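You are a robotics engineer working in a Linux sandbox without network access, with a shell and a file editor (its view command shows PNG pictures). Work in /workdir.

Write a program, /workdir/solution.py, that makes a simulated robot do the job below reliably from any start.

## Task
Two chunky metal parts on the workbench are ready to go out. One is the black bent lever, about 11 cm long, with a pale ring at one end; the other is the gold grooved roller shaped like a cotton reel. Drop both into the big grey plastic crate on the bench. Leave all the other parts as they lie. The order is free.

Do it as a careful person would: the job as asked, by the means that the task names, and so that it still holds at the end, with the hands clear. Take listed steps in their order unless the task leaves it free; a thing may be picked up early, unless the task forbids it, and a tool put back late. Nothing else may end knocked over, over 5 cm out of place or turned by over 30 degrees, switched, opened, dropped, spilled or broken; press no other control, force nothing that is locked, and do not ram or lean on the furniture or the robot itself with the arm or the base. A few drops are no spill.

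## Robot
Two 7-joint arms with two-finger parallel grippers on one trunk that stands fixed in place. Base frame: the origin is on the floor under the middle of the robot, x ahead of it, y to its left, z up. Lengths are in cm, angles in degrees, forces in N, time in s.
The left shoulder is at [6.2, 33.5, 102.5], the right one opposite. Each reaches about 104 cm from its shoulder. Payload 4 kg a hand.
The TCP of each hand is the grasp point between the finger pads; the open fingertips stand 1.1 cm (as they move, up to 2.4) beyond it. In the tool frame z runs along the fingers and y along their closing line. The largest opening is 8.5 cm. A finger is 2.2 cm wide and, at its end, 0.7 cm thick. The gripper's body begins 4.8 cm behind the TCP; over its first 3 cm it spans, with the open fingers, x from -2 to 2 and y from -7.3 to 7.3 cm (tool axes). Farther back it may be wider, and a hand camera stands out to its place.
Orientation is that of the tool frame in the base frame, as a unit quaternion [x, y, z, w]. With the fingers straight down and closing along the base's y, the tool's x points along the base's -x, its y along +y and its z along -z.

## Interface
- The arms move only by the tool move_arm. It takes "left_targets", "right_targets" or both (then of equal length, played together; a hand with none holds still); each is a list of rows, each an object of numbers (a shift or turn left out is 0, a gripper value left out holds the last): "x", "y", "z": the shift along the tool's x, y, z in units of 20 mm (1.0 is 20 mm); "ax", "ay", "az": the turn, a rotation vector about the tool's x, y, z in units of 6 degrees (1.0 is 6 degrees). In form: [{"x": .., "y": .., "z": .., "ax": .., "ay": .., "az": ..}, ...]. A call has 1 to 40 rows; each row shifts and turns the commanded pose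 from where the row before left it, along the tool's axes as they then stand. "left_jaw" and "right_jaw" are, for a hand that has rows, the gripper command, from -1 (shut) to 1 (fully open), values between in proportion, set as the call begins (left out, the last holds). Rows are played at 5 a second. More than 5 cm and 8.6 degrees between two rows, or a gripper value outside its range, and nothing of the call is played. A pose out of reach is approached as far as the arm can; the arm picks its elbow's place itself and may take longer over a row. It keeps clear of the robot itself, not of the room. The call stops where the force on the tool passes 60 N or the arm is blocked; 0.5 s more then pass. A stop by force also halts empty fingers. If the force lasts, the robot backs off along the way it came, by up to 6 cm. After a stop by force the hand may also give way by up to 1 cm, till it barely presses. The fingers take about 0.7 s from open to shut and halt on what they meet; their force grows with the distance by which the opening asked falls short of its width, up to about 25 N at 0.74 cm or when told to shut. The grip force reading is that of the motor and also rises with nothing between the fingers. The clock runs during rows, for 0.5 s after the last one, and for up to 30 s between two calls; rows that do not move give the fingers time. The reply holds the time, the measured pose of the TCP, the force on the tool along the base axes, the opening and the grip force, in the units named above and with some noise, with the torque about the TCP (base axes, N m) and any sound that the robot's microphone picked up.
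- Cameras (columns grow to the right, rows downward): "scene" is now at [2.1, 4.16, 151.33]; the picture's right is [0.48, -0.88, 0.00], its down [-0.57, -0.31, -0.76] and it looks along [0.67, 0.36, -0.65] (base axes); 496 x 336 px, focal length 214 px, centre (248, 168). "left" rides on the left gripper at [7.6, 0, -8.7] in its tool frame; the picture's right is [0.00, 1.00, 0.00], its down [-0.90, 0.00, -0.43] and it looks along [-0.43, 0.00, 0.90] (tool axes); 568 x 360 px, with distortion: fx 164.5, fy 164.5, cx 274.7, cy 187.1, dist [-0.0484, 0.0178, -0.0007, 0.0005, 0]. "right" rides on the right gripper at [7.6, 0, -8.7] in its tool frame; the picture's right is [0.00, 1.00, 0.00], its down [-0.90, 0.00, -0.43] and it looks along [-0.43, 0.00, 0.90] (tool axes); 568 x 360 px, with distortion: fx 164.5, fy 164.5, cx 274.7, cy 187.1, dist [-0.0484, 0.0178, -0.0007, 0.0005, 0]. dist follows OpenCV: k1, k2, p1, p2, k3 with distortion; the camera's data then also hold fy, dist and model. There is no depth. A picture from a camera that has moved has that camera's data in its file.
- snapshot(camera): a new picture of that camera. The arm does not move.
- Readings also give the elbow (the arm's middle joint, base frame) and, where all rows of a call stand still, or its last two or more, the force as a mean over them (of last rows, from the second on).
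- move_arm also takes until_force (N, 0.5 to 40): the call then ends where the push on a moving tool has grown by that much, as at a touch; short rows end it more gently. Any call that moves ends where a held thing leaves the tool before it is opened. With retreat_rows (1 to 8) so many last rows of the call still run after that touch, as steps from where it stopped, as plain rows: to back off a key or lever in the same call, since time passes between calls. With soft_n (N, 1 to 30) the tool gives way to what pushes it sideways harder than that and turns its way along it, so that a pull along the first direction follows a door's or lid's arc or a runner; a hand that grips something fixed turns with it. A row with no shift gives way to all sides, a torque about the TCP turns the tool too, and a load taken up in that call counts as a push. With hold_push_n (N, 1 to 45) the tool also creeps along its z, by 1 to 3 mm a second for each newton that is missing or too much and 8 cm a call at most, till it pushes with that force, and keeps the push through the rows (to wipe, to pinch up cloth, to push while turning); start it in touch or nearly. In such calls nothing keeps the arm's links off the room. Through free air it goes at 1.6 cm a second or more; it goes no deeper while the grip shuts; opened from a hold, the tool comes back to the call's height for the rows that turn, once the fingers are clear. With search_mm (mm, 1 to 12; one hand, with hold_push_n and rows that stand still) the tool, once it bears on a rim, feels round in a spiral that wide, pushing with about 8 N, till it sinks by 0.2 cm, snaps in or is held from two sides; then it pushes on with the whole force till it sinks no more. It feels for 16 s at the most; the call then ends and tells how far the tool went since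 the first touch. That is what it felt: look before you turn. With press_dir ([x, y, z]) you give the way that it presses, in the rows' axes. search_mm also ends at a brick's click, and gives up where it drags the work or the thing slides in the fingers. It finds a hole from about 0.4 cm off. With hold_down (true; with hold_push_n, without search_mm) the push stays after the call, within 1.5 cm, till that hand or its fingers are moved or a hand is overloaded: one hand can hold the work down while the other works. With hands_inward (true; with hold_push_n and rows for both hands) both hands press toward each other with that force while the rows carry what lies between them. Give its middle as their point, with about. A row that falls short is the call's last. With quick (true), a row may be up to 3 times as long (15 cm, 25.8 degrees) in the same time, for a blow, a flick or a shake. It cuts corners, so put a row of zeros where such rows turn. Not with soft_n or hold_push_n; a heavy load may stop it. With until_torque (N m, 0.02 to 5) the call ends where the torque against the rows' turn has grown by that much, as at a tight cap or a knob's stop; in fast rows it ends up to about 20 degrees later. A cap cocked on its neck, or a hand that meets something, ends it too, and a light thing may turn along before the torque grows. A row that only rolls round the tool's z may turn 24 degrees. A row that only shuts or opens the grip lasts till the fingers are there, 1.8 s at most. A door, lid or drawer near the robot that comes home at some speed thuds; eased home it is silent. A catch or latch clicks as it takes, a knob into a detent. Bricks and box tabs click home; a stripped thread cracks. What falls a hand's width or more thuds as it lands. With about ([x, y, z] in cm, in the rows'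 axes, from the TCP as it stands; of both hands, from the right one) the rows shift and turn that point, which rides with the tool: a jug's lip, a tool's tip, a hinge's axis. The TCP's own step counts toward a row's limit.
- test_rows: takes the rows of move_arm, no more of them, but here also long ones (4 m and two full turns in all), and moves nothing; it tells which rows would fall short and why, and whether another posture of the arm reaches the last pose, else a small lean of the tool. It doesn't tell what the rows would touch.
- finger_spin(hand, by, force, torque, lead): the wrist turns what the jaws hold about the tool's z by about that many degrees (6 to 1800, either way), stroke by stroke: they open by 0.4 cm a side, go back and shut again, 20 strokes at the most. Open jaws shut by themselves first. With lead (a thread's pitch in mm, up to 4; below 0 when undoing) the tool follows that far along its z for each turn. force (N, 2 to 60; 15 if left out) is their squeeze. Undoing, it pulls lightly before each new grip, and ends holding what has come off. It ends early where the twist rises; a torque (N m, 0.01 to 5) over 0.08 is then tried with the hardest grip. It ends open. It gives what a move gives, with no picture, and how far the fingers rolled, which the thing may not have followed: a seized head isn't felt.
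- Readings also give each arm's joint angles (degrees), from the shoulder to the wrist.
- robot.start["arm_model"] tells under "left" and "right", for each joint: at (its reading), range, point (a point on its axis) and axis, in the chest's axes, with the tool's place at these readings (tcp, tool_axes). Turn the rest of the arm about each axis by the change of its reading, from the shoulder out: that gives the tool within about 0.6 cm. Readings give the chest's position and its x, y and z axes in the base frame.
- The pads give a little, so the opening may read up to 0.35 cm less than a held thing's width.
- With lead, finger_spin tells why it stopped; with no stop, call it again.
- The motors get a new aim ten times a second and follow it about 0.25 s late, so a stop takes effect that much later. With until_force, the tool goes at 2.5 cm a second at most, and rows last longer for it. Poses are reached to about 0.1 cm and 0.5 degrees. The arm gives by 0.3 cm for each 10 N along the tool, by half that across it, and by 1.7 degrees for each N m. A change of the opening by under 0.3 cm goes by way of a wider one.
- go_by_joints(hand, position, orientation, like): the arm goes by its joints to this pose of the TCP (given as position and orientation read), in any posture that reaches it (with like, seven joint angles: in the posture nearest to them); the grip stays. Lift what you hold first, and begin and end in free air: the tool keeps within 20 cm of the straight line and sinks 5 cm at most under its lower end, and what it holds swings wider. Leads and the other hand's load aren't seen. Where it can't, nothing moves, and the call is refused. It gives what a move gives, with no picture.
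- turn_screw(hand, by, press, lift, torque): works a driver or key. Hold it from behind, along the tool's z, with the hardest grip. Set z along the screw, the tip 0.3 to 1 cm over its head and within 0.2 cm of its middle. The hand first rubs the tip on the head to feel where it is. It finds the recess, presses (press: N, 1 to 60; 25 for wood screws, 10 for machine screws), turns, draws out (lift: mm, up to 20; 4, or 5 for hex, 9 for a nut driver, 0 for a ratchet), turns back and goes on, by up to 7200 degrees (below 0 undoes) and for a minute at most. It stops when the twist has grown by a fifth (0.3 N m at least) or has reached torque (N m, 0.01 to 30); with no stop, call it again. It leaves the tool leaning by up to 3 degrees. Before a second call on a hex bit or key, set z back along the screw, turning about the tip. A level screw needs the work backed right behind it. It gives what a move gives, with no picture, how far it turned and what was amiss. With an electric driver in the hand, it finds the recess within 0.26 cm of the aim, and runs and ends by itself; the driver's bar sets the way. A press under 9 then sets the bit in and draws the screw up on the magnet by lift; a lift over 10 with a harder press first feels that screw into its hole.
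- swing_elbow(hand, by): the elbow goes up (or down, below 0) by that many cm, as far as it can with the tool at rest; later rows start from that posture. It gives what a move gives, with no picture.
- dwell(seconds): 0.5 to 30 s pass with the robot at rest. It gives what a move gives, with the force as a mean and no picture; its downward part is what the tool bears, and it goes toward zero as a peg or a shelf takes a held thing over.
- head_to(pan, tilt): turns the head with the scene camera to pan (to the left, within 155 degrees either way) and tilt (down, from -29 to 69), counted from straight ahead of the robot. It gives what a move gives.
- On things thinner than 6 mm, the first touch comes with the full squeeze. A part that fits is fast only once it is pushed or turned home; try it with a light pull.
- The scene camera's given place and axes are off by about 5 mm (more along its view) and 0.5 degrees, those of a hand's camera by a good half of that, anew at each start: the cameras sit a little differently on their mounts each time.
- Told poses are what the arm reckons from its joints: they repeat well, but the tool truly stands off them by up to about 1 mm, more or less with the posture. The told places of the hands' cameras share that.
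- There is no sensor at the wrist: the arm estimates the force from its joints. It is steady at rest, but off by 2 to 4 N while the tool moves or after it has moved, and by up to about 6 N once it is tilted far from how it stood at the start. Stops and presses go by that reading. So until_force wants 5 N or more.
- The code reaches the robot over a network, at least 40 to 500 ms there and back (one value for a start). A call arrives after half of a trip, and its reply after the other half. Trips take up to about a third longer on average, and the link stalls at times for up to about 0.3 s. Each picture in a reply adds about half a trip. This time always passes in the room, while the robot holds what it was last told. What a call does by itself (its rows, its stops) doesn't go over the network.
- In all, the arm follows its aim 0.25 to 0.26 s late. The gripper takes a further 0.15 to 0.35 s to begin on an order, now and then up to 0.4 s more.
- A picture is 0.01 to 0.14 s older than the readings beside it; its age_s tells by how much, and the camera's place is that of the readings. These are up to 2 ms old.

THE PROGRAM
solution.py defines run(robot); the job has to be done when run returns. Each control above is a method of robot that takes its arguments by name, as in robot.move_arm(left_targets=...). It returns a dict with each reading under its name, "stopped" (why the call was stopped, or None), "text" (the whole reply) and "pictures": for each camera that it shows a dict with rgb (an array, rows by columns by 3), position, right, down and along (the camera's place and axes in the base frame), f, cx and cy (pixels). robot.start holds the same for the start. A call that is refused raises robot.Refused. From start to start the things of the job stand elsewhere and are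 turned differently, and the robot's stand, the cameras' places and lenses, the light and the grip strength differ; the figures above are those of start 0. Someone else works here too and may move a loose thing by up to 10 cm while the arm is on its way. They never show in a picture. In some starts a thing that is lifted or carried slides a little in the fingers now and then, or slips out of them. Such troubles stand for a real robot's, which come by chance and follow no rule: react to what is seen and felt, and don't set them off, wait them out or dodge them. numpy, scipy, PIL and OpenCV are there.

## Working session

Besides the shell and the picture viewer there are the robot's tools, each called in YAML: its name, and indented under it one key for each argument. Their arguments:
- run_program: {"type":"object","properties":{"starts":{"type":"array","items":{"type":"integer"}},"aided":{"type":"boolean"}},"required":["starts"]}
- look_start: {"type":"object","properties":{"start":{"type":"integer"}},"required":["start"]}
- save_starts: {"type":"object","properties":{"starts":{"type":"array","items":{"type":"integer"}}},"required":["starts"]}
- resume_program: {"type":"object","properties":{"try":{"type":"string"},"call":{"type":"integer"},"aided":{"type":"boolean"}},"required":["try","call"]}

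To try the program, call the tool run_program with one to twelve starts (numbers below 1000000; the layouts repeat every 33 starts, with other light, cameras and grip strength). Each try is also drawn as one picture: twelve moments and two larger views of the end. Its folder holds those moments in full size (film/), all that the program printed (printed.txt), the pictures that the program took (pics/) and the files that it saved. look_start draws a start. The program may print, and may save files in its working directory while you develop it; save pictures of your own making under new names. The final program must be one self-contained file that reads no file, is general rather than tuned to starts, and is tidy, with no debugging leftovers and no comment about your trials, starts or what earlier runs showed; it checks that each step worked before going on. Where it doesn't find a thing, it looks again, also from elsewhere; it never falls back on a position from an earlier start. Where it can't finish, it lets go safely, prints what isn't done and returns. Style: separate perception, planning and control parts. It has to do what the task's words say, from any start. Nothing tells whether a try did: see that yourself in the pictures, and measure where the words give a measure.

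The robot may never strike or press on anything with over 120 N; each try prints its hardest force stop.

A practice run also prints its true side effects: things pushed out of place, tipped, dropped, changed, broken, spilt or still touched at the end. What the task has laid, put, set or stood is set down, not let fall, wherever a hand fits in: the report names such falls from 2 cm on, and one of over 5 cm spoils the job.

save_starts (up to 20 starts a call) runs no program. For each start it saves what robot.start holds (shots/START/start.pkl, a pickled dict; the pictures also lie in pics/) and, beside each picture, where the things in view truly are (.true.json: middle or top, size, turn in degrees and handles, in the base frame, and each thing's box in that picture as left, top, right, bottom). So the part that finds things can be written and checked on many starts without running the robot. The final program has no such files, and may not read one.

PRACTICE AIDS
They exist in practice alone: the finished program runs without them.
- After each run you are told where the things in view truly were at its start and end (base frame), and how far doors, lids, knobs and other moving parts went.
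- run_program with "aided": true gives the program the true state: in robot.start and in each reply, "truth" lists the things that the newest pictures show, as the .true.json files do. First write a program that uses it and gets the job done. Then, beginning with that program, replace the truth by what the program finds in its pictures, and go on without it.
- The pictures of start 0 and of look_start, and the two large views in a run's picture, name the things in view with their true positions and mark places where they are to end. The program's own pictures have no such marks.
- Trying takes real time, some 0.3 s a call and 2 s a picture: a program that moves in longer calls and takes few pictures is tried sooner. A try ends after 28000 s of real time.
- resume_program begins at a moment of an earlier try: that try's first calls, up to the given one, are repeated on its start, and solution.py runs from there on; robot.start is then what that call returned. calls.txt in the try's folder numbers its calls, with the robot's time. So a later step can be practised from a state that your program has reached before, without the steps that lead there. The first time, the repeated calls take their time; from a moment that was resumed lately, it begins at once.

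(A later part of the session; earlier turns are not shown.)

```bash
cd /workdir && ls && wc -l src/*.py && cat src/a_geometry.py src/b_things.py src/c_views.py
```

```text
dev
pics
runs
shots
solution.py
src
src_v2
src_v3
src_v4
start0
  112 src/a_geometry.py
  126 src/b_things.py
  134 src/c_views.py
   80 src/d_stereo.py
  116 src/e_match.py
   67 src/f_find.py
  298 src/g_plan.py
  454 src/h_control.py
 1387 total
"""Put the black bent lever and the gold grooved roller into the grey crate.

The head camera finds the crate and the patch of bench with small parts on it. The hand cameras map the
tall things from afar, and then take a few pictures from above, which give both the parts (by their
outlines) and whatever stands around them (by stereo). Each part is taken with the grasp that leaves the
most room, set down on the crate's floor, and seen to lie there; one that has moved or slipped is looked
for again. Lengths are in cm and angles in degrees, in the base frame.
"""
import contextlib
import copy
import itertools
from dataclasses import dataclass, field, replace
from functools import cached_property

import cv2
import numpy as np
from scipy import fft, ndimage
from scipy.spatial import cKDTree
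from scipy.spatial.transform import Rotation

# ======================================================================================================
# Geometry of the robot and of the things
# ======================================================================================================

UP = np.array([0.0, 0.0, 1.0])
SHOULDER = {"left": np.array([6.2, 33.5, 102.5]), "right": np.array([6.2, -33.5, 102.5])}
UPPER_ARM, FOREARM, WRIST_TO_TCP = 42.1, 31.4, 31.0
ARM_RADIUS, MAX_WRIST_BEND = 4.7, 110.0
PARK_POSTURE = [-50.0, -5.0, 0.0, 70.0, 0.0, 90.0, 0.0]
CAMERA_IN_TOOL = np.array([7.6, 0.0, -8.7])
CAMERA_AXES_IN_TOOL = np.array([[0.0, 1.0, 0.0], [-0.902, 0.0, -0.432], [-0.432, 0.0, 0.902]])
CAMERA_BOX = np.array([[0.0, 0.0, -13.0], [10.0, 3.0, -7.0]])
FULL_OPENING = 8.5
PAD_WIDTH, PAD_LENGTH, PAD_THICKNESS = 2.2, 3.7, 0.75

USUAL_BENCH_HEIGHT = 90.0
CRATE_HEIGHT, CRATE_FLOOR, CRATE_RIM_WIDTH = 18.0, 0.4, 1.4
CRATE_HALF_RIM = np.array([20.0, 15.0])
CRATE_HALF_FLOOR = np.array([18.3, 13.3])


def unit(heading):
    """The level unit vector(s) with the given heading(s)."""
    angle = np.radians(heading)
    return np.stack([np.cos(angle), np.sin(angle), np.zeros_like(angle)], axis=-1)


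def wrap(angle):
    return (angle + 180.0) % 360.0 - 180.0


def bearing(origin, point):
    return float(np.degrees(np.arctan2(point[1] - origin[1], point[0] - origin[0])))


def level_distance(a, b):
    return np.linalg.norm((np.asarray(a) - b)[..., :2], axis=-1)


def shoulder_distance(points):
    """The level distance from the nearer shoulder."""
    return np.min([level_distance(points, shoulder) for shoulder in SHOULDER.values()], axis=0)


def lattice(*axes):
    """All combinations of the given values, one per row."""
    return np.stack(np.meshgrid(*axes, indexing="ij"), axis=-1).reshape(-1, len(axes))


def tip_reach(opening):
    """How far the fingertips stand beyond the TCP."""
    return float(np.interp(opening, [2.7, 4.25, 6.45, 8.5], [2.37, 2.21, 1.77, 1.07]))


def finger_boxes(opening):
    """Boxes (low corner, high corner) in the tool frame round the +y finger and half of the palm."""
    inner, tip, edge = opening / 2, tip_reach(opening), PAD_WIDTH / 2
    knuckle = max(inner + 3.1, 6.4)
    return np.array([
        [[-edge, inner, tip - PAD_LENGTH], [edge, inner + PAD_THICKNESS, tip]],
        [[-0.8, inner, tip - PAD_LENGTH], [0.8, inner + 1.4, tip - 1.4]],
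        [[-1.4, inner, tip - 5.2], [1.4, inner + 3.2, tip - PAD_LENGTH]],
        [[-2.0, inner / 2, tip - 7.4], [2.0, (inner + 3.2 + knuckle) / 2, tip - 5.0]],
        [[-2.0, 0.0, -9.0], [2.0, knuckle, -4.8]],
    ])


@dataclass(frozen=True, eq=False)
class Pose:
    """A hand pose with a level closing line. The fingers lean from straight down toward `heading`,
    and the hand camera rides on that side."""
    position: np.ndarray
    heading: float
    lean: float

    @cached_property
    def axes(self):
        cos, sin = np.cos(np.radians(self.lean)), np.sin(np.radians(self.lean))
        ahead = unit(self.heading)
        return np.column_stack([ahead * cos + UP * sin, unit(self.heading - 90.0), ahead * sin - UP * cos])

    @property
    def wrist(self):
        return self.position - WRIST_TO_TCP * self.axes[:, 2]

    def shifted(self, by):
        return replace(self, position=self.position + by)

    def drawn_back(self, by):
        return self.shifted(-by * self.axes[:, 2])


def circle(x, y, radius, z, count=24):
    return unit(np.linspace(0.0, 360.0, count, endpoint=False)) * radius + [x, y, z]


def drum(x, y, radius, low, high):
    """Corner points of a cylinder along z."""
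    return np.vstack([circle(x, y, radius, low), circle(x, y, radius, high)])


def face_ring(x, y, radius, z):
    """Evenly spread points on a round edge that a face shows."""
    return circle(x, y, radius, z, int(30 * radius))


def lever_limb(x, y, radius):
    """The flat, tapering plate from the lever's hub to one of its ends."""
    return np.vstack([drum(*disc, -0.17, 0.17) for disc in np.linspace((0, 0, 1.2), (x, y, radius), 6)])


def rounded_rectangle(half, corner, z):
    """Points about 1 cm apart round a level rectangle with rounded corners."""
    rays = unit(np.arange(7.5, 370.0, 15.0))
    corners = rays * corner + np.sign(rays) * [half[0] - corner, half[1] - corner, 0.0] + UP * z
    way = np.concatenate([[0.0], np.cumsum(level_distance(corners[1:], corners[:-1]))])
    return np.column_stack([np.interp(np.arange(0.0, way[-1]), way, axis) for axis in corners.T])


@dataclass(frozen=True)
class Rest:
    """One way in which a thing can lie."""
    roll: float
    pitch: float
    round_from_above: bool = False


@dataclass(frozen=True, eq=False)
class Thing:
    """The shape and look of something that has to be found."""
    name: str
    tone: str                   # the map of a View in which it stands out
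    tone_share: float           # of a match's score; the rest is for the direction of its edges
    bodies: tuple               # convex pieces of that tone
    face_edges: tuple           # closed edges on its upper and lower faces
    rests: tuple
    fair_score: float           # under which a match is not taken for it
    sure_score: float           # over which a match needs no second look
    other_bodies: tuple = ()    # convex pieces of another tone
    lengthwise: float = 0.0     # the heading, in its own frame, along which the pads lie best
    level: float = 1.1          # the height over its support at which pictures are compared
    cell: float = 0.2           # the grain of the search for it

    @cached_property
    def corners(self):
        return np.vstack(self.bodies + self.other_bodies)

    @cached_property
    def radius(self):
        return float(np.linalg.norm(self.corners, axis=1).max())


RING, EYE = (4.5, 1.0), (-3.9, 1.75)
LEVER = Thing(
    name="black lever", tone="dark", tone_share=0.1, fair_score=0.43, sure_score=0.62, lengthwise=-7.0,
    bodies=(lever_limb(*RING, 0.9), lever_limb(*EYE, 0.4), drum(*EYE, 0.78, -0.17, 0.17), drum(0, 0, 0.85, -0.6, 1.7)),
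    other_bodies=(drum(*RING, 1.2, -0.3, 0.3),),
    face_edges=(face_ring(*RING, 0.9, 0.4), face_ring(*RING, 0.35, 0.4), face_ring(*RING, 0.35, -0.4),
                face_ring(0, 0, 0.45, 1.7), face_ring(0, 0, 0.45, -0.6)),
    rests=(Rest(-15, 0), Rest(74, 10), Rest(102, 12), Rest(-137, 0), Rest(-163, 12)))

ROLLER = Thing(
    name="gold roller", tone="gold", tone_share=0.2, fair_score=0.5, sure_score=0.7,
    bodies=tuple(np.vstack([drum(0, 0, 1.35, 0.8 * end, 1.05 * end), drum(0, 0, 0.8, 0, 0.45 * end)])
                 for end in (1, -1)),
    face_edges=tuple(face_ring(0, 0, radius, z) for radius in (1.35, 0.48) for z in (1.05, -1.05)),
    rests=(Rest(0, 0, round_from_above=True), Rest(90, 0)))

PARTS = (LEVER, ROLLER)

CRATE = Thing(
    name="grey crate", tone="shade", tone_share=0.4, fair_score=0.35, sure_score=0.6, level=CRATE_HEIGHT, cell=0.6,
    bodies=(np.vstack([rounded_rectangle(CRATE_HALF_RIM, 2.5, CRATE_HEIGHT - drop) for drop in (0.0, 0.8)]),),
    face_edges=(rounded_rectangle(CRATE_HALF_RIM, 2.5, CRATE_HEIGHT),
                rounded_rectangle(CRATE_HALF_RIM - CRATE_RIM_WIDTH, 1.5, CRATE_HEIGHT)),
    rests=(Rest(0, 0),))


@dataclass(frozen=True, eq=False)
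class Placement:
    """A thing lying in one of its rests; `foot` is the point of the support under its origin."""
    thing: Thing
    rest: Rest
    foot: np.ndarray
    yaw: float
    score: float = 0.0

    @cached_property
    def axes(self):
        return Rotation.from_euler("xyz", [self.rest.roll, self.rest.pitch, self.yaw], degrees=True).as_matrix()

    @cached_property
    def origin(self):
        return self.foot - UP * (self.thing.corners @ self.axes[2]).min(initial=0.0)

    @cached_property
    def corners(self):
        return self.place(self.thing.corners)

    @property
    def is_sure(self):
        return self.score > self.thing.sure_score

    @property
    def is_likely(self):
        return self.score > self.thing.sure_score - 0.08

    def shifted(self, by):
        return replace(self, foot=self.foot + by)

    def place(self, points):
        return self.origin + points @ self.axes.T

    def beyond(self, half, points):
        """How far points lie outside a level rectangle about the origin; below 0 inside it."""
        return (np.abs((points - self.origin) @ self.axes[:, :2]) - half).max(axis=-1)


# ======================================================================================================
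# Perception
# ======================================================================================================

STILL_THERE_SCORE = 0.3     # enough to bear out a match from a single view


def climb(score, start, steps, rounds=4):
    """Maximise `score` (which rates many rows at once) on ever finer lattices round `start`."""
    best, steps = np.array(start, float), np.array(steps, float)
    offsets = lattice(*[np.arange(-2, 3) if step else [0] for step in steps])
    for _ in range(rounds):
        trials = best + offsets * steps
        scores = score(trials)
        best, steps = trials[np.argmax(scores)], steps / 2
    return best, float(scores.max())


def sample(image, pixels):
    """Bilinear samples of an image at pixel positions of any shape; zero outside it."""
    flat = pixels.reshape(-1, pixels.shape[-2], 2).astype(np.float32)
    values = cv2.remap(image, flat, None, cv2.INTER_LINEAR)
    return values.reshape(pixels.shape[:-1] + image.shape[2:])


def blur(image, sigma):
    return cv2.GaussianBlur(image, (0, 0), sigma)


class View:
    """One picture with its camera. `opening` is that of the fingers in view, if there are any."""

    def __init__(self, picture, opening=None, mount_error=(0.0, 0.0, 0.0)):
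        self.rgb = np.asarray(picture["rgb"], np.float32)
        self.axes = np.array([picture["right"], picture["down"], picture["along"]], float)
        self.tool_axes = self.axes.T @ CAMERA_AXES_IN_TOOL
        self.tcp = picture["position"] - self.tool_axes @ CAMERA_IN_TOOL
        self.origin = picture["position"] + self.tool_axes @ np.asarray(mount_error)
        self.focal = np.array([picture["f"], picture.get("fy", picture["f"])])
        self.centre = np.array([picture["cx"], picture["cy"]]) - 0.5
        self.distortion = np.asarray(picture.get("dist", np.zeros(5)), float)
        self.opening = opening

    def turned(self, frame):
        """The same view, told in other axes (the rows of `frame`)."""
        view = copy.copy(self)
        view.origin, view.axes, view.clear = frame @ self.origin, self.axes @ frame.T, self.clear
        return view

    def project(self, points):
        local = (points - self.origin) @ self.axes.T
        depth = np.maximum(local[..., 2], 1e-3)
        x, y = np.clip(local[..., 0] / depth, -4, 4), np.clip(local[..., 1] / depth, -4, 4)
        k1, k2, p1, p2, k3 = self.distortion
        r2 = x * x + y * y
        gain = 1 + r2 * (k1 + r2 * (k2 + r2 * k3))
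        bent = np.stack([x * gain + 2 * p1 * x * y + p2 * (r2 + 2 * x * x),
                         y * gain + 2 * p2 * x * y + p1 * (r2 + 2 * y * y)], axis=-1)
        return bent * self.focal + self.centre

    def ground(self, height, stride):
        """Where the rays of every `stride`-th pixel meet the level plane at `height`."""
        rows, columns = (np.arange(0.0, size, stride) for size in self.rgb.shape[:2])
        bent = (lattice(rows, columns)[:, ::-1] - self.centre) / self.focal
        straight = cv2.undistortPoints(bent[:, None], np.eye(3), self.distortion)[:, 0]
        rays = straight @ self.axes[:2] + self.axes[2]
        rays *= (height - self.origin[2]) / np.minimum(rays[:, 2:], -1e-3)
        return (self.origin + rays).reshape(len(rows), len(columns), 3)

    def at(self, image, points):
        return sample(image, self.project(points))

    @cached_property
    def shade(self):
        """Log brightness, so that differences do not depend on the light."""
        return np.log(blur(self.rgb.mean(axis=2), 0.6) + 12.0)

    @cached_property
    def dark(self):
        return -self.shade

    @cached_property
    def balanced(self):
        """The colours without the camera's cast; most of the room is grey."""
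        usual = self.rgb[self.clear > 0] + 8.0
        cast = np.median(usual / usual.mean(axis=1, keepdims=True), axis=0)
        headroom = np.clip((255.0 - self.rgb.max(axis=2, keepdims=True)) / 100.0, 0, 1)
        return blur(self.rgb / cast ** headroom, 0.6)

    @cached_property
    def gold(self):
        """Strength of the roller's greenish gold; orange and brown count for nothing."""
        red, green, blue = np.moveaxis(self.balanced, 2, 0)
        return np.clip((green - blue - 2 * np.maximum(red - green, 0)) / (np.maximum(red, green) + 30), 0, 0.35)

    @cached_property
    def clear(self):
        """1 where the room is seen, 0 where the hand's own fingers are."""
        mask = np.zeros(self.rgb.shape[:2], np.uint8)
        mask[2:-2, 2:-2] = 1
        if self.opening is not None:
            for box, mirror in itertools.product(finger_boxes(self.opening), (1, -1)):
                corners = lattice(*box.T) * [1, mirror, 1]
                pixels = self.project(self.tcp + corners @ self.tool_axes.T)
                cv2.fillConvexPoly(mask, cv2.convexHull(np.rint(pixels).astype(np.int32)), 0)
        return cv2.erode(mask, np.ones((5, 5), np.uint8)).astype(np.float32)


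def measure_mount_error(pictures):
    """How far a hand camera sits from its told place (tool axes), from pictures of its open fingers."""
    inner, tip, edge, gap = FULL_OPENING / 2, tip_reach(FULL_OPENING), PAD_WIDTH / 2, 0.1
    root, outer = tip - PAD_LENGTH + 0.1, inner + PAD_THICKNESS
    pad_edges = [  # from, to, toward the lighter side, samples
        ((edge, inner + 0.12, root), (edge, inner + 0.12, tip), (0, 1, 0), 12),
        ((edge, outer, root), (edge, outer, tip - 1.4), (0, -1, 0), 8),
        ((edge, inner + 0.2, root), (edge, outer - 0.1, root), (0, 0, 1), 4),
        ((-edge, inner, tip), (edge, inner, tip), (0, -1, 0), 12),
        ((-edge, inner, root), (-edge, inner, tip), (0, -1, 0), 12),
    ]
    points = np.vstack([np.linspace(a, b, n) for a, b, _, n in pad_edges])
    lighter = np.vstack([np.tile(side, (n, 1)) for _, _, side, n in pad_edges]) * gap
    points, lighter = (np.vstack([half, half * [1, -1, 1]]) for half in (points, lighter))
    view = View(pictures[0])
    shade = np.mean([View(picture).shade for picture in pictures], axis=0)

    def contrast(errors):
        light, dark = (view.at(shade, view.tcp + (points + step - errors[:, None]) @ view.tool_axes.T)
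                       for step in (lighter, -lighter))
        return np.tanh(light - dark).mean(axis=1)

    coarse = 0.15 * lattice(np.arange(-7, 8), np.arange(-7, 8), np.arange(-10, 11))
    return climb(contrast, coarse[np.argmax(contrast(coarse))], [0.1] * 3)[0]
```

```bash
cd /workdir && cat src/d_stereo.py src/e_match.py src/f_find.py
```

```text
class Chart:
    """A square of a level plane, cut into cells; pictures are laid onto it to be compared."""

    def __init__(self, centre, cells, cell):
        self.centre, self.cells, self.cell = np.asarray(centre, float), cells, cell
        steps = (np.arange(cells) - cells // 2) * cell
        self.points = self.centre + lattice(steps, steps, [0.0]).reshape(cells, cells, 3)

    def lay(self, view, image):
        return view.at(image, self.points)

    def seen(self, view):
        return (self.lay(view, view.clear) > 0.99).astype(np.float32)


def stereo_points(views, bench):
    """Points of the room on which several views from above agree, and which of them lie on bold edges."""
    main, *others = views
    altitude = main.origin[2] - bench
    chart = Chart([*main.origin[:2], bench], 480, altitude / 168)
    middle = np.full(2, chart.cells // 2)

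    def texture(view):
        _, green, blue = np.moveaxis(np.log(blur(view.rgb, 0.8) + 20.0), 2, 0)
        tinted = view.shade + 1.5 * (green - blue)
        detail = chart.lay(view, tinted - blur(tinted, 2.5)) * chart.seen(view)
        return np.dstack([detail, blur(detail * detail, 2.0) + 2e-5])

    def likeness(view, other, height):
        spread = 1 / (1 - height / (view.origin[2] - bench))
        scale, base = spread * (1 - height / altitude), (view.origin - main.origin)[1::-1] / chart.cell
        warp = np.column_stack([scale * np.eye(2), middle * (1 - scale) + base * (1 - spread)])
        moved = cv2.warpAffine(other, warp, detail.shape, flags=cv2.INTER_LINEAR | cv2.WARP_INVERSE_MAP)
        return 2 * blur(detail * moved[..., 0], 2.0) / (energy + moved[..., 1])

    (detail, energy), textures = np.moveaxis(texture(main), 2, 0), [texture(view) for view in others]
    parallaxes = np.arange(-0.98, 1.9, 0.02)
    heights = altitude * parallaxes / (1 + parallaxes)
    agreement = np.empty((len(heights), *detail.shape), np.float16)
    best, record = np.ones(detail.shape, int), np.full(detail.shape, -np.inf, np.float32)
    for index, height in enumerate(heights):
        agreement[index] = layer = np.min([likeness(*pair, height) for pair in zip(others, textures)], axis=0)
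        trusted = layer - np.float32(0.38 * max(height, 0) / altitude)
        best[trusted > record] = np.clip(index, 1, len(heights) - 2)
        record = np.maximum(record, trusted)
    below, peak, above = (np.take_along_axis(agreement, best[None] + k, 0)[0].astype(float) for k in (-1, 0, 1))
    best = best + np.clip(0.5 * (above - below) / np.maximum(2 * peak - above - below, 1e-6), -0.5, 0.5)
    agreed = (peak > 0.4) & (np.abs(best - ndimage.median_filter(best, 5)) < 2)
    agreed &= ndimage.minimum_filter(np.all([chart.seen(view) for view in views], axis=0), 7)
    agreed = ndimage.binary_opening(agreed, np.ones((3, 3)))
    # A window takes its height from its strongest edge, so only the cells on that edge are kept.
    edge = np.hypot(*np.gradient(chart.lay(main, main.shade))) * chart.seen(main)
    agreed &= edge > 0.45 * ndimage.maximum_filter(edge, 13)
    rise = np.interp(best[agreed], np.arange(len(heights)), heights) / altitude
    points = chart.points[agreed] + (main.origin - chart.points[agreed]) * rise[:, None]
    company = cKDTree(points).query_ball_point(points, 6.5 * chart.cell * (1 - rise.clip(0)), return_length=True)
    return points[company >= 10], energy[agreed][company >= 10] > 0.045 ** 2


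def skyline_points(views, crate):
    """Points of the things that tower over the bench, from views that look across it."""
    frame = views[0].axes * [[1], [-1], [-1]]
    points, bold = stereo_points([view.turned(frame) for view in views], frame[2] @ views[0].origin - 60.0)
    points = points[bold] @ frame
    height = points[:, 2] - crate.foot[2]
    on_crate = (crate.beyond(CRATE_HALF_RIM, points) < 8.0) & (height < CRATE_HEIGHT + 3.0)
    on_robot = shoulder_distance(points) < 50.0
    return points[(height > 12.0) & ~on_crate & ~on_robot]


def bench_height(points, spot):
    """The height that most of the points round `spot` share."""
    heights = points[(level_distance(points, spot) < 25) & (np.abs(points[:, 2] - spot[2]) < 8), 2]
    if len(heights) < 200:
        return spot[2]
    levels = spot[2] + np.arange(-8.0, 8.0, 0.1)
    commonest = levels[np.argmax((np.abs(heights - levels[:, None]) < 0.3).sum(axis=1))]
    return float(np.median(heights[np.abs(heights - commonest) < 0.5]))


def flat(points):
    """Level coordinates as complex numbers."""
    return points[..., 0] + 1j * points[..., 1]


def outline(placement, eye, height):
    """The edges that a placed thing shows to `eye`, cast onto the level plane at `height`. Gives, as
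    complex numbers, the points and what is expected there of the two fields of `edge_fields`."""
    thing, cell = placement.thing, placement.thing.cell / 4

    def cast(points):
        points = placement.place(points)
        return flat(eye + (points - eye) * ((height - eye[2]) / (points[:, 2] - eye[2]))[:, None])

    def with_normals(loop, span):
        along = np.roll(loop, -span) - np.roll(loop, span)
        return loop, 1j * along / (np.abs(along) + 1e-9)

    shapes = [cast(body) for body in thing.bodies + thing.other_bodies]
    every = np.concatenate(shapes)
    corner = every.real.min() + 1j * every.imag.min() - (2 + 2j) * cell
    canvas = np.zeros((int(np.ptp(every.imag) / cell) + 6, int(np.ptp(every.real) / cell) + 6), np.uint8)
    for index, shape in enumerate(shapes):
        pixels = np.rint(((shape - corner) / cell).view(float).reshape(-1, 2)).astype(np.int32)
        cv2.fillConvexPoly(canvas, cv2.convexHull(pixels), 1 if index < len(thing.bodies) else 2)
    contour = max(cv2.findContours(canvas, cv2.RETR_EXTERNAL, cv2.CHAIN_APPROX_NONE)[0], key=len)[:, 0]
    points, normals = with_normals(corner + flat(contour) * cell, 3)
    edges = [(points[::4], normals[::4], canvas[contour[::4, 1], contour[::4, 0]] == 1)]
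    facing = placement.axes[:, 2] @ (eye - placement.origin) / np.linalg.norm(eye - placement.origin)
    edges += [(*with_normals(cast(loop), 1), np.zeros(len(loop), bool))
              for loop in thing.face_edges if facing * np.sign(loop[0, 2]) > 0.6]
    points, normals, toned = (np.concatenate(column) for column in zip(*edges))
    # Edges of the commonest direction count less, lest any straight line pass for a long thing.
    weights = 1 - (normals ** 2 * np.mean(normals ** 2).conj()).real
    return (points, (1 - thing.tone_share) * normals ** 2 * weights / weights.sum(),
            thing.tone_share * normals * weights * toned / weights[toned].sum())


def edge_fields(view, chart, tone):
    """On the chart: the direction of the edges (as a doubled angle), the direction in which `tone` fades,
    both of length near 1 at a clear edge, and where the view sees anything."""
    seen = cv2.erode(chart.seen(view), np.ones((3, 3), np.uint8))
    cells_per_pixel = np.linalg.norm(view.origin - chart.centre) / view.focal[0] / chart.cell

    def fading(image):
        along_x, along_y = np.gradient(blur(chart.lay(view, image), 0.7))
        slope = -(along_x + 1j * along_y) * cells_per_pixel
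        noise = max(2 * np.median(np.abs(slope[seen > 0])), 0.01) if seen.any() else 1.0
        return seen * slope / noise

    plain, toned = fading(view.shade), fading(getattr(view, tone))
    direction = (plain ** 2 + toned ** 2) / (np.abs(plain) ** 2 + np.abs(toned) ** 2 + 2)
    return direction.astype(np.complex64), (toned / np.hypot(np.abs(toned), 1)).astype(np.complex64), seen


def rough_placements(thing, views, centre, span, count):
    """For each rest, the `count` placements within `span` of `centre` whose outlines suit best. Over a
    wide span, the outline from straight above has to serve for all places."""
    lift, eye = UP * thing.level, views[0].origin - centre if span < 20.0 else UP * 1000.0
    chart = Chart(centre + lift, fft.next_fast_len(int(2 * (span + thing.radius) / thing.cell)), thing.cell)
    direction, tone, seen = map(sum, zip(*[edge_fields(view, chart, thing.tone) for view in views]))
    seen = np.maximum(seen, min(len(views), 1.5))
    spectra = [fft.fft2(ndimage.gaussian_filter(summed / seen, 0.8)) for summed in (direction, tone)]
    within = level_distance(chart.points, centre) < span
    found = []
    for rest in thing.rests:
        best, best_yaw = np.full(seen.shape, -1.0), np.zeros(seen.shape)
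        for yaw in [0.0] if rest.round_from_above else np.arange(0.0, 360.0, 200 * thing.cell / thing.radius):
            points, *expected = outline(Placement(thing, rest, np.zeros(3), yaw), eye, thing.level)
            cells = tuple(np.rint(axis / chart.cell).astype(int) for axis in (points.real, points.imag))
            product = 0
            for spectrum, values in zip(spectra, expected):
                stamp = np.zeros(seen.shape, np.complex64)
                np.add.at(stamp, cells, values)
                product = product + spectrum * fft.fft2(stamp).conj()
            score = fft.ifft2(product).real * within
            best_yaw[score > best] = yaw
            best = np.maximum(best, score)
        peaks = map(tuple, np.argwhere((best == ndimage.maximum_filter(best, 11)) & within))
        for peak in sorted(peaks, key=best.__getitem__, reverse=True)[:count]:
            found.append(Placement(thing, rest, chart.points[peak] - lift, best_yaw[peak], best[peak]))
    return found


def refine_placement(guess, views):
    """The guess, shifted and turned to where its outline suits the views best, with a score up to 1."""
    thing = guess.thing
    chart = Chart(guess.foot + UP * thing.level, int(4 * thing.radius / thing.cell) + 60, thing.cell / 2)
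    fields = [edge_fields(view, chart, thing.tone) for view in views]
    fields = [(np.dstack([direction, tone]).view(np.float32), seen) for direction, tone, seen in fields]

    def agreement(moves):
        spin = np.exp(1j * np.radians(moves[:, 2:]))
        total = in_sight = 0.0
        for (points, direction, tone), (layers, seen) in zip(outlines, fields):
            at = (points - flat(guess.foot)) * spin + flat(moves)[:, None] + flat(guess.foot - chart.centre)
            pixels = np.stack([at.imag, at.real], axis=-1) / chart.cell + chart.cells // 2
            found = sample(layers, pixels).view(np.complex64).conj()
            total = total + (found[..., 0] * direction * spin ** 2 + found[..., 1] * tone * spin).real.sum(axis=1)
            in_sight = in_sight + np.sqrt(sample(seen, pixels).mean(axis=1))  # a half-hidden match counts less
        return total / np.maximum(in_sight, 0.8 * len(views) ** 0.5)

    for step in (1.5 * thing.cell, 0.4 * thing.cell):
        outlines = [outline(guess, view.origin, chart.centre[2]) for view in views]
        turn = 0 if guess.rest.round_from_above else np.degrees(step / thing.radius)
        (x, y, yaw), score = climb(agreement, [0, 0, 0], [step, step, turn], rounds=2)
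        guess = replace(guess, foot=guess.foot + [x, y, 0], yaw=guess.yaw + yaw, score=score)
    return guess


def placements(thing, views, centre, span, count):
    """Where the thing may lie within `span` of `centre` (a point of its support), the likeliest first."""
    found = [refine_placement(guess, views) for guess in rough_placements(thing, views, centre, span, count)]
    return sorted(found, key=lambda placement: -placement.score)


def hidden_by_crate(crate, eye, points):
    """Whether a wall of the crate stands between `eye` and each of the points."""
    points = np.asarray(points)[..., None, :]
    rim_share = (crate.foot[2] + CRATE_HEIGHT - points[..., 2:]) / (eye[2] - points[..., 2:])
    rays = points + (eye - points) * rim_share * np.linspace(0, 1, 12)[:, None]
    beyond = crate.beyond(CRATE_HALF_RIM, rays)
    outer_face = np.linspace(0.5 + CRATE_HALF_FLOOR[0] - CRATE_HALF_RIM[0], 1.0, 12)
    return (beyond < outer_face).any(axis=-1) & (beyond > -CRATE_RIM_WIDTH).any(axis=-1)


def littered_spots(view, crate):
    """Places within reach where the head camera sees many small bright things, the busiest first."""
    xx, yy, xy = (ndimage.gaussian_filter(view.shade, 1.3, order) for order in ((0, 2), (2, 0), (1, 1)))
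    dots = (-(xx + yy) / 2 - np.hypot((xx - yy) / 2, xy) - 0.02).clip(0)
    chart = Chart(crate.foot, 360, 0.5)
    in_reach = np.interp(shoulder_distance(chart.points), [35, 45, 80, 92], [0, 1, 1, 0])
    hidden = ndimage.binary_dilation(hidden_by_crate(crate, view.origin, chart.points), iterations=4)
    from_crate = crate.beyond(CRATE_HALF_RIM, chart.points)
    litter = chart.lay(view, dots) * (~hidden & (from_crate > 0)) * in_reach
    litter = ndimage.gaussian_filter(litter, 14) * np.exp(-from_crate / 50)
    peaks = map(tuple, np.argwhere((litter == ndimage.maximum_filter(litter, 41)) & (litter > 0.2 * litter.max())))
    return [chart.points[peak] for peak in sorted(peaks, key=litter.__getitem__, reverse=True)]


def without_crate_walls(view, crate):
    """The view with the crate's walls blanked, so that their edges pass for nothing else."""
    walls = hidden_by_crate(crate, view.origin, view.ground(crate.foot[2] + 2.5, stride=2))
    blanked = copy.copy(view)
    blanked.clear = view.clear * ~walls.repeat(2, axis=0).repeat(2, axis=1)[:view.rgb.shape[0], :view.rgb.shape[1]]
    return blanked


def sightings(part, views, crate, spot):
    """Where the part may lie round `spot`, on the bench or in the crate, the likeliest first."""
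    spot = np.array([*spot[:2], crate.foot[2]])
    guesses = rough_placements(part, views, spot, 30.0, 7) + rough_placements(part, views, spot, 14.0, 4)
    found = [refine_placement(guess.shifted(UP * CRATE_FLOOR * is_in_crate(guess, crate)), views) for guess in guesses]
    found = [placement for placement in found if placement.score > part.fair_score and not is_in_wall(placement, crate)]
    return sorted(found, key=lambda placement: -placement.score)


def newcomers(part, before, after, crate, spot, known):
    """Places round `spot`, apart from the known placements, where something like the part has turned up
    between two head pictures."""
    ratio = (after["rgb"] + 20.0) / (before["rgb"] + 20.0)
    change = without_crate_walls(View({**after, "rgb": 60.0 * ratio / np.median(ratio, axis=(0, 1))}), crate)
    from_afar = replace(part, cell=0.35, tone_share=0.35)
    found = placements(from_afar, [change], np.array([*spot[:2], crate.foot[2]]), 55.0, 5)
    return [new.foot for new in found if new.score > STILL_THERE_SCORE
            and all(level_distance(old.corners, new.foot).min() > 2.0 for old in known)][:3]


def is_in_crate(placement, crate):
    return bool(crate.beyond(CRATE_HALF_FLOOR, placement.foot) < 0)


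def is_in_wall(placement, crate):
    beyond = crate.beyond(CRATE_HALF_FLOOR, placement.corners)
    return beyond.min() < -0.8 and beyond.max() > 0.8


def belongs_to(placement, points):
    """Which of the stereo points lie on the placed part."""
    close = cKDTree(placement.corners[:, :2]).query(points[:, :2], distance_upper_bound=0.9)[0] < 0.9
    return close & (points[:, 2] < placement.corners[:, 2].max() + 2.0)
```

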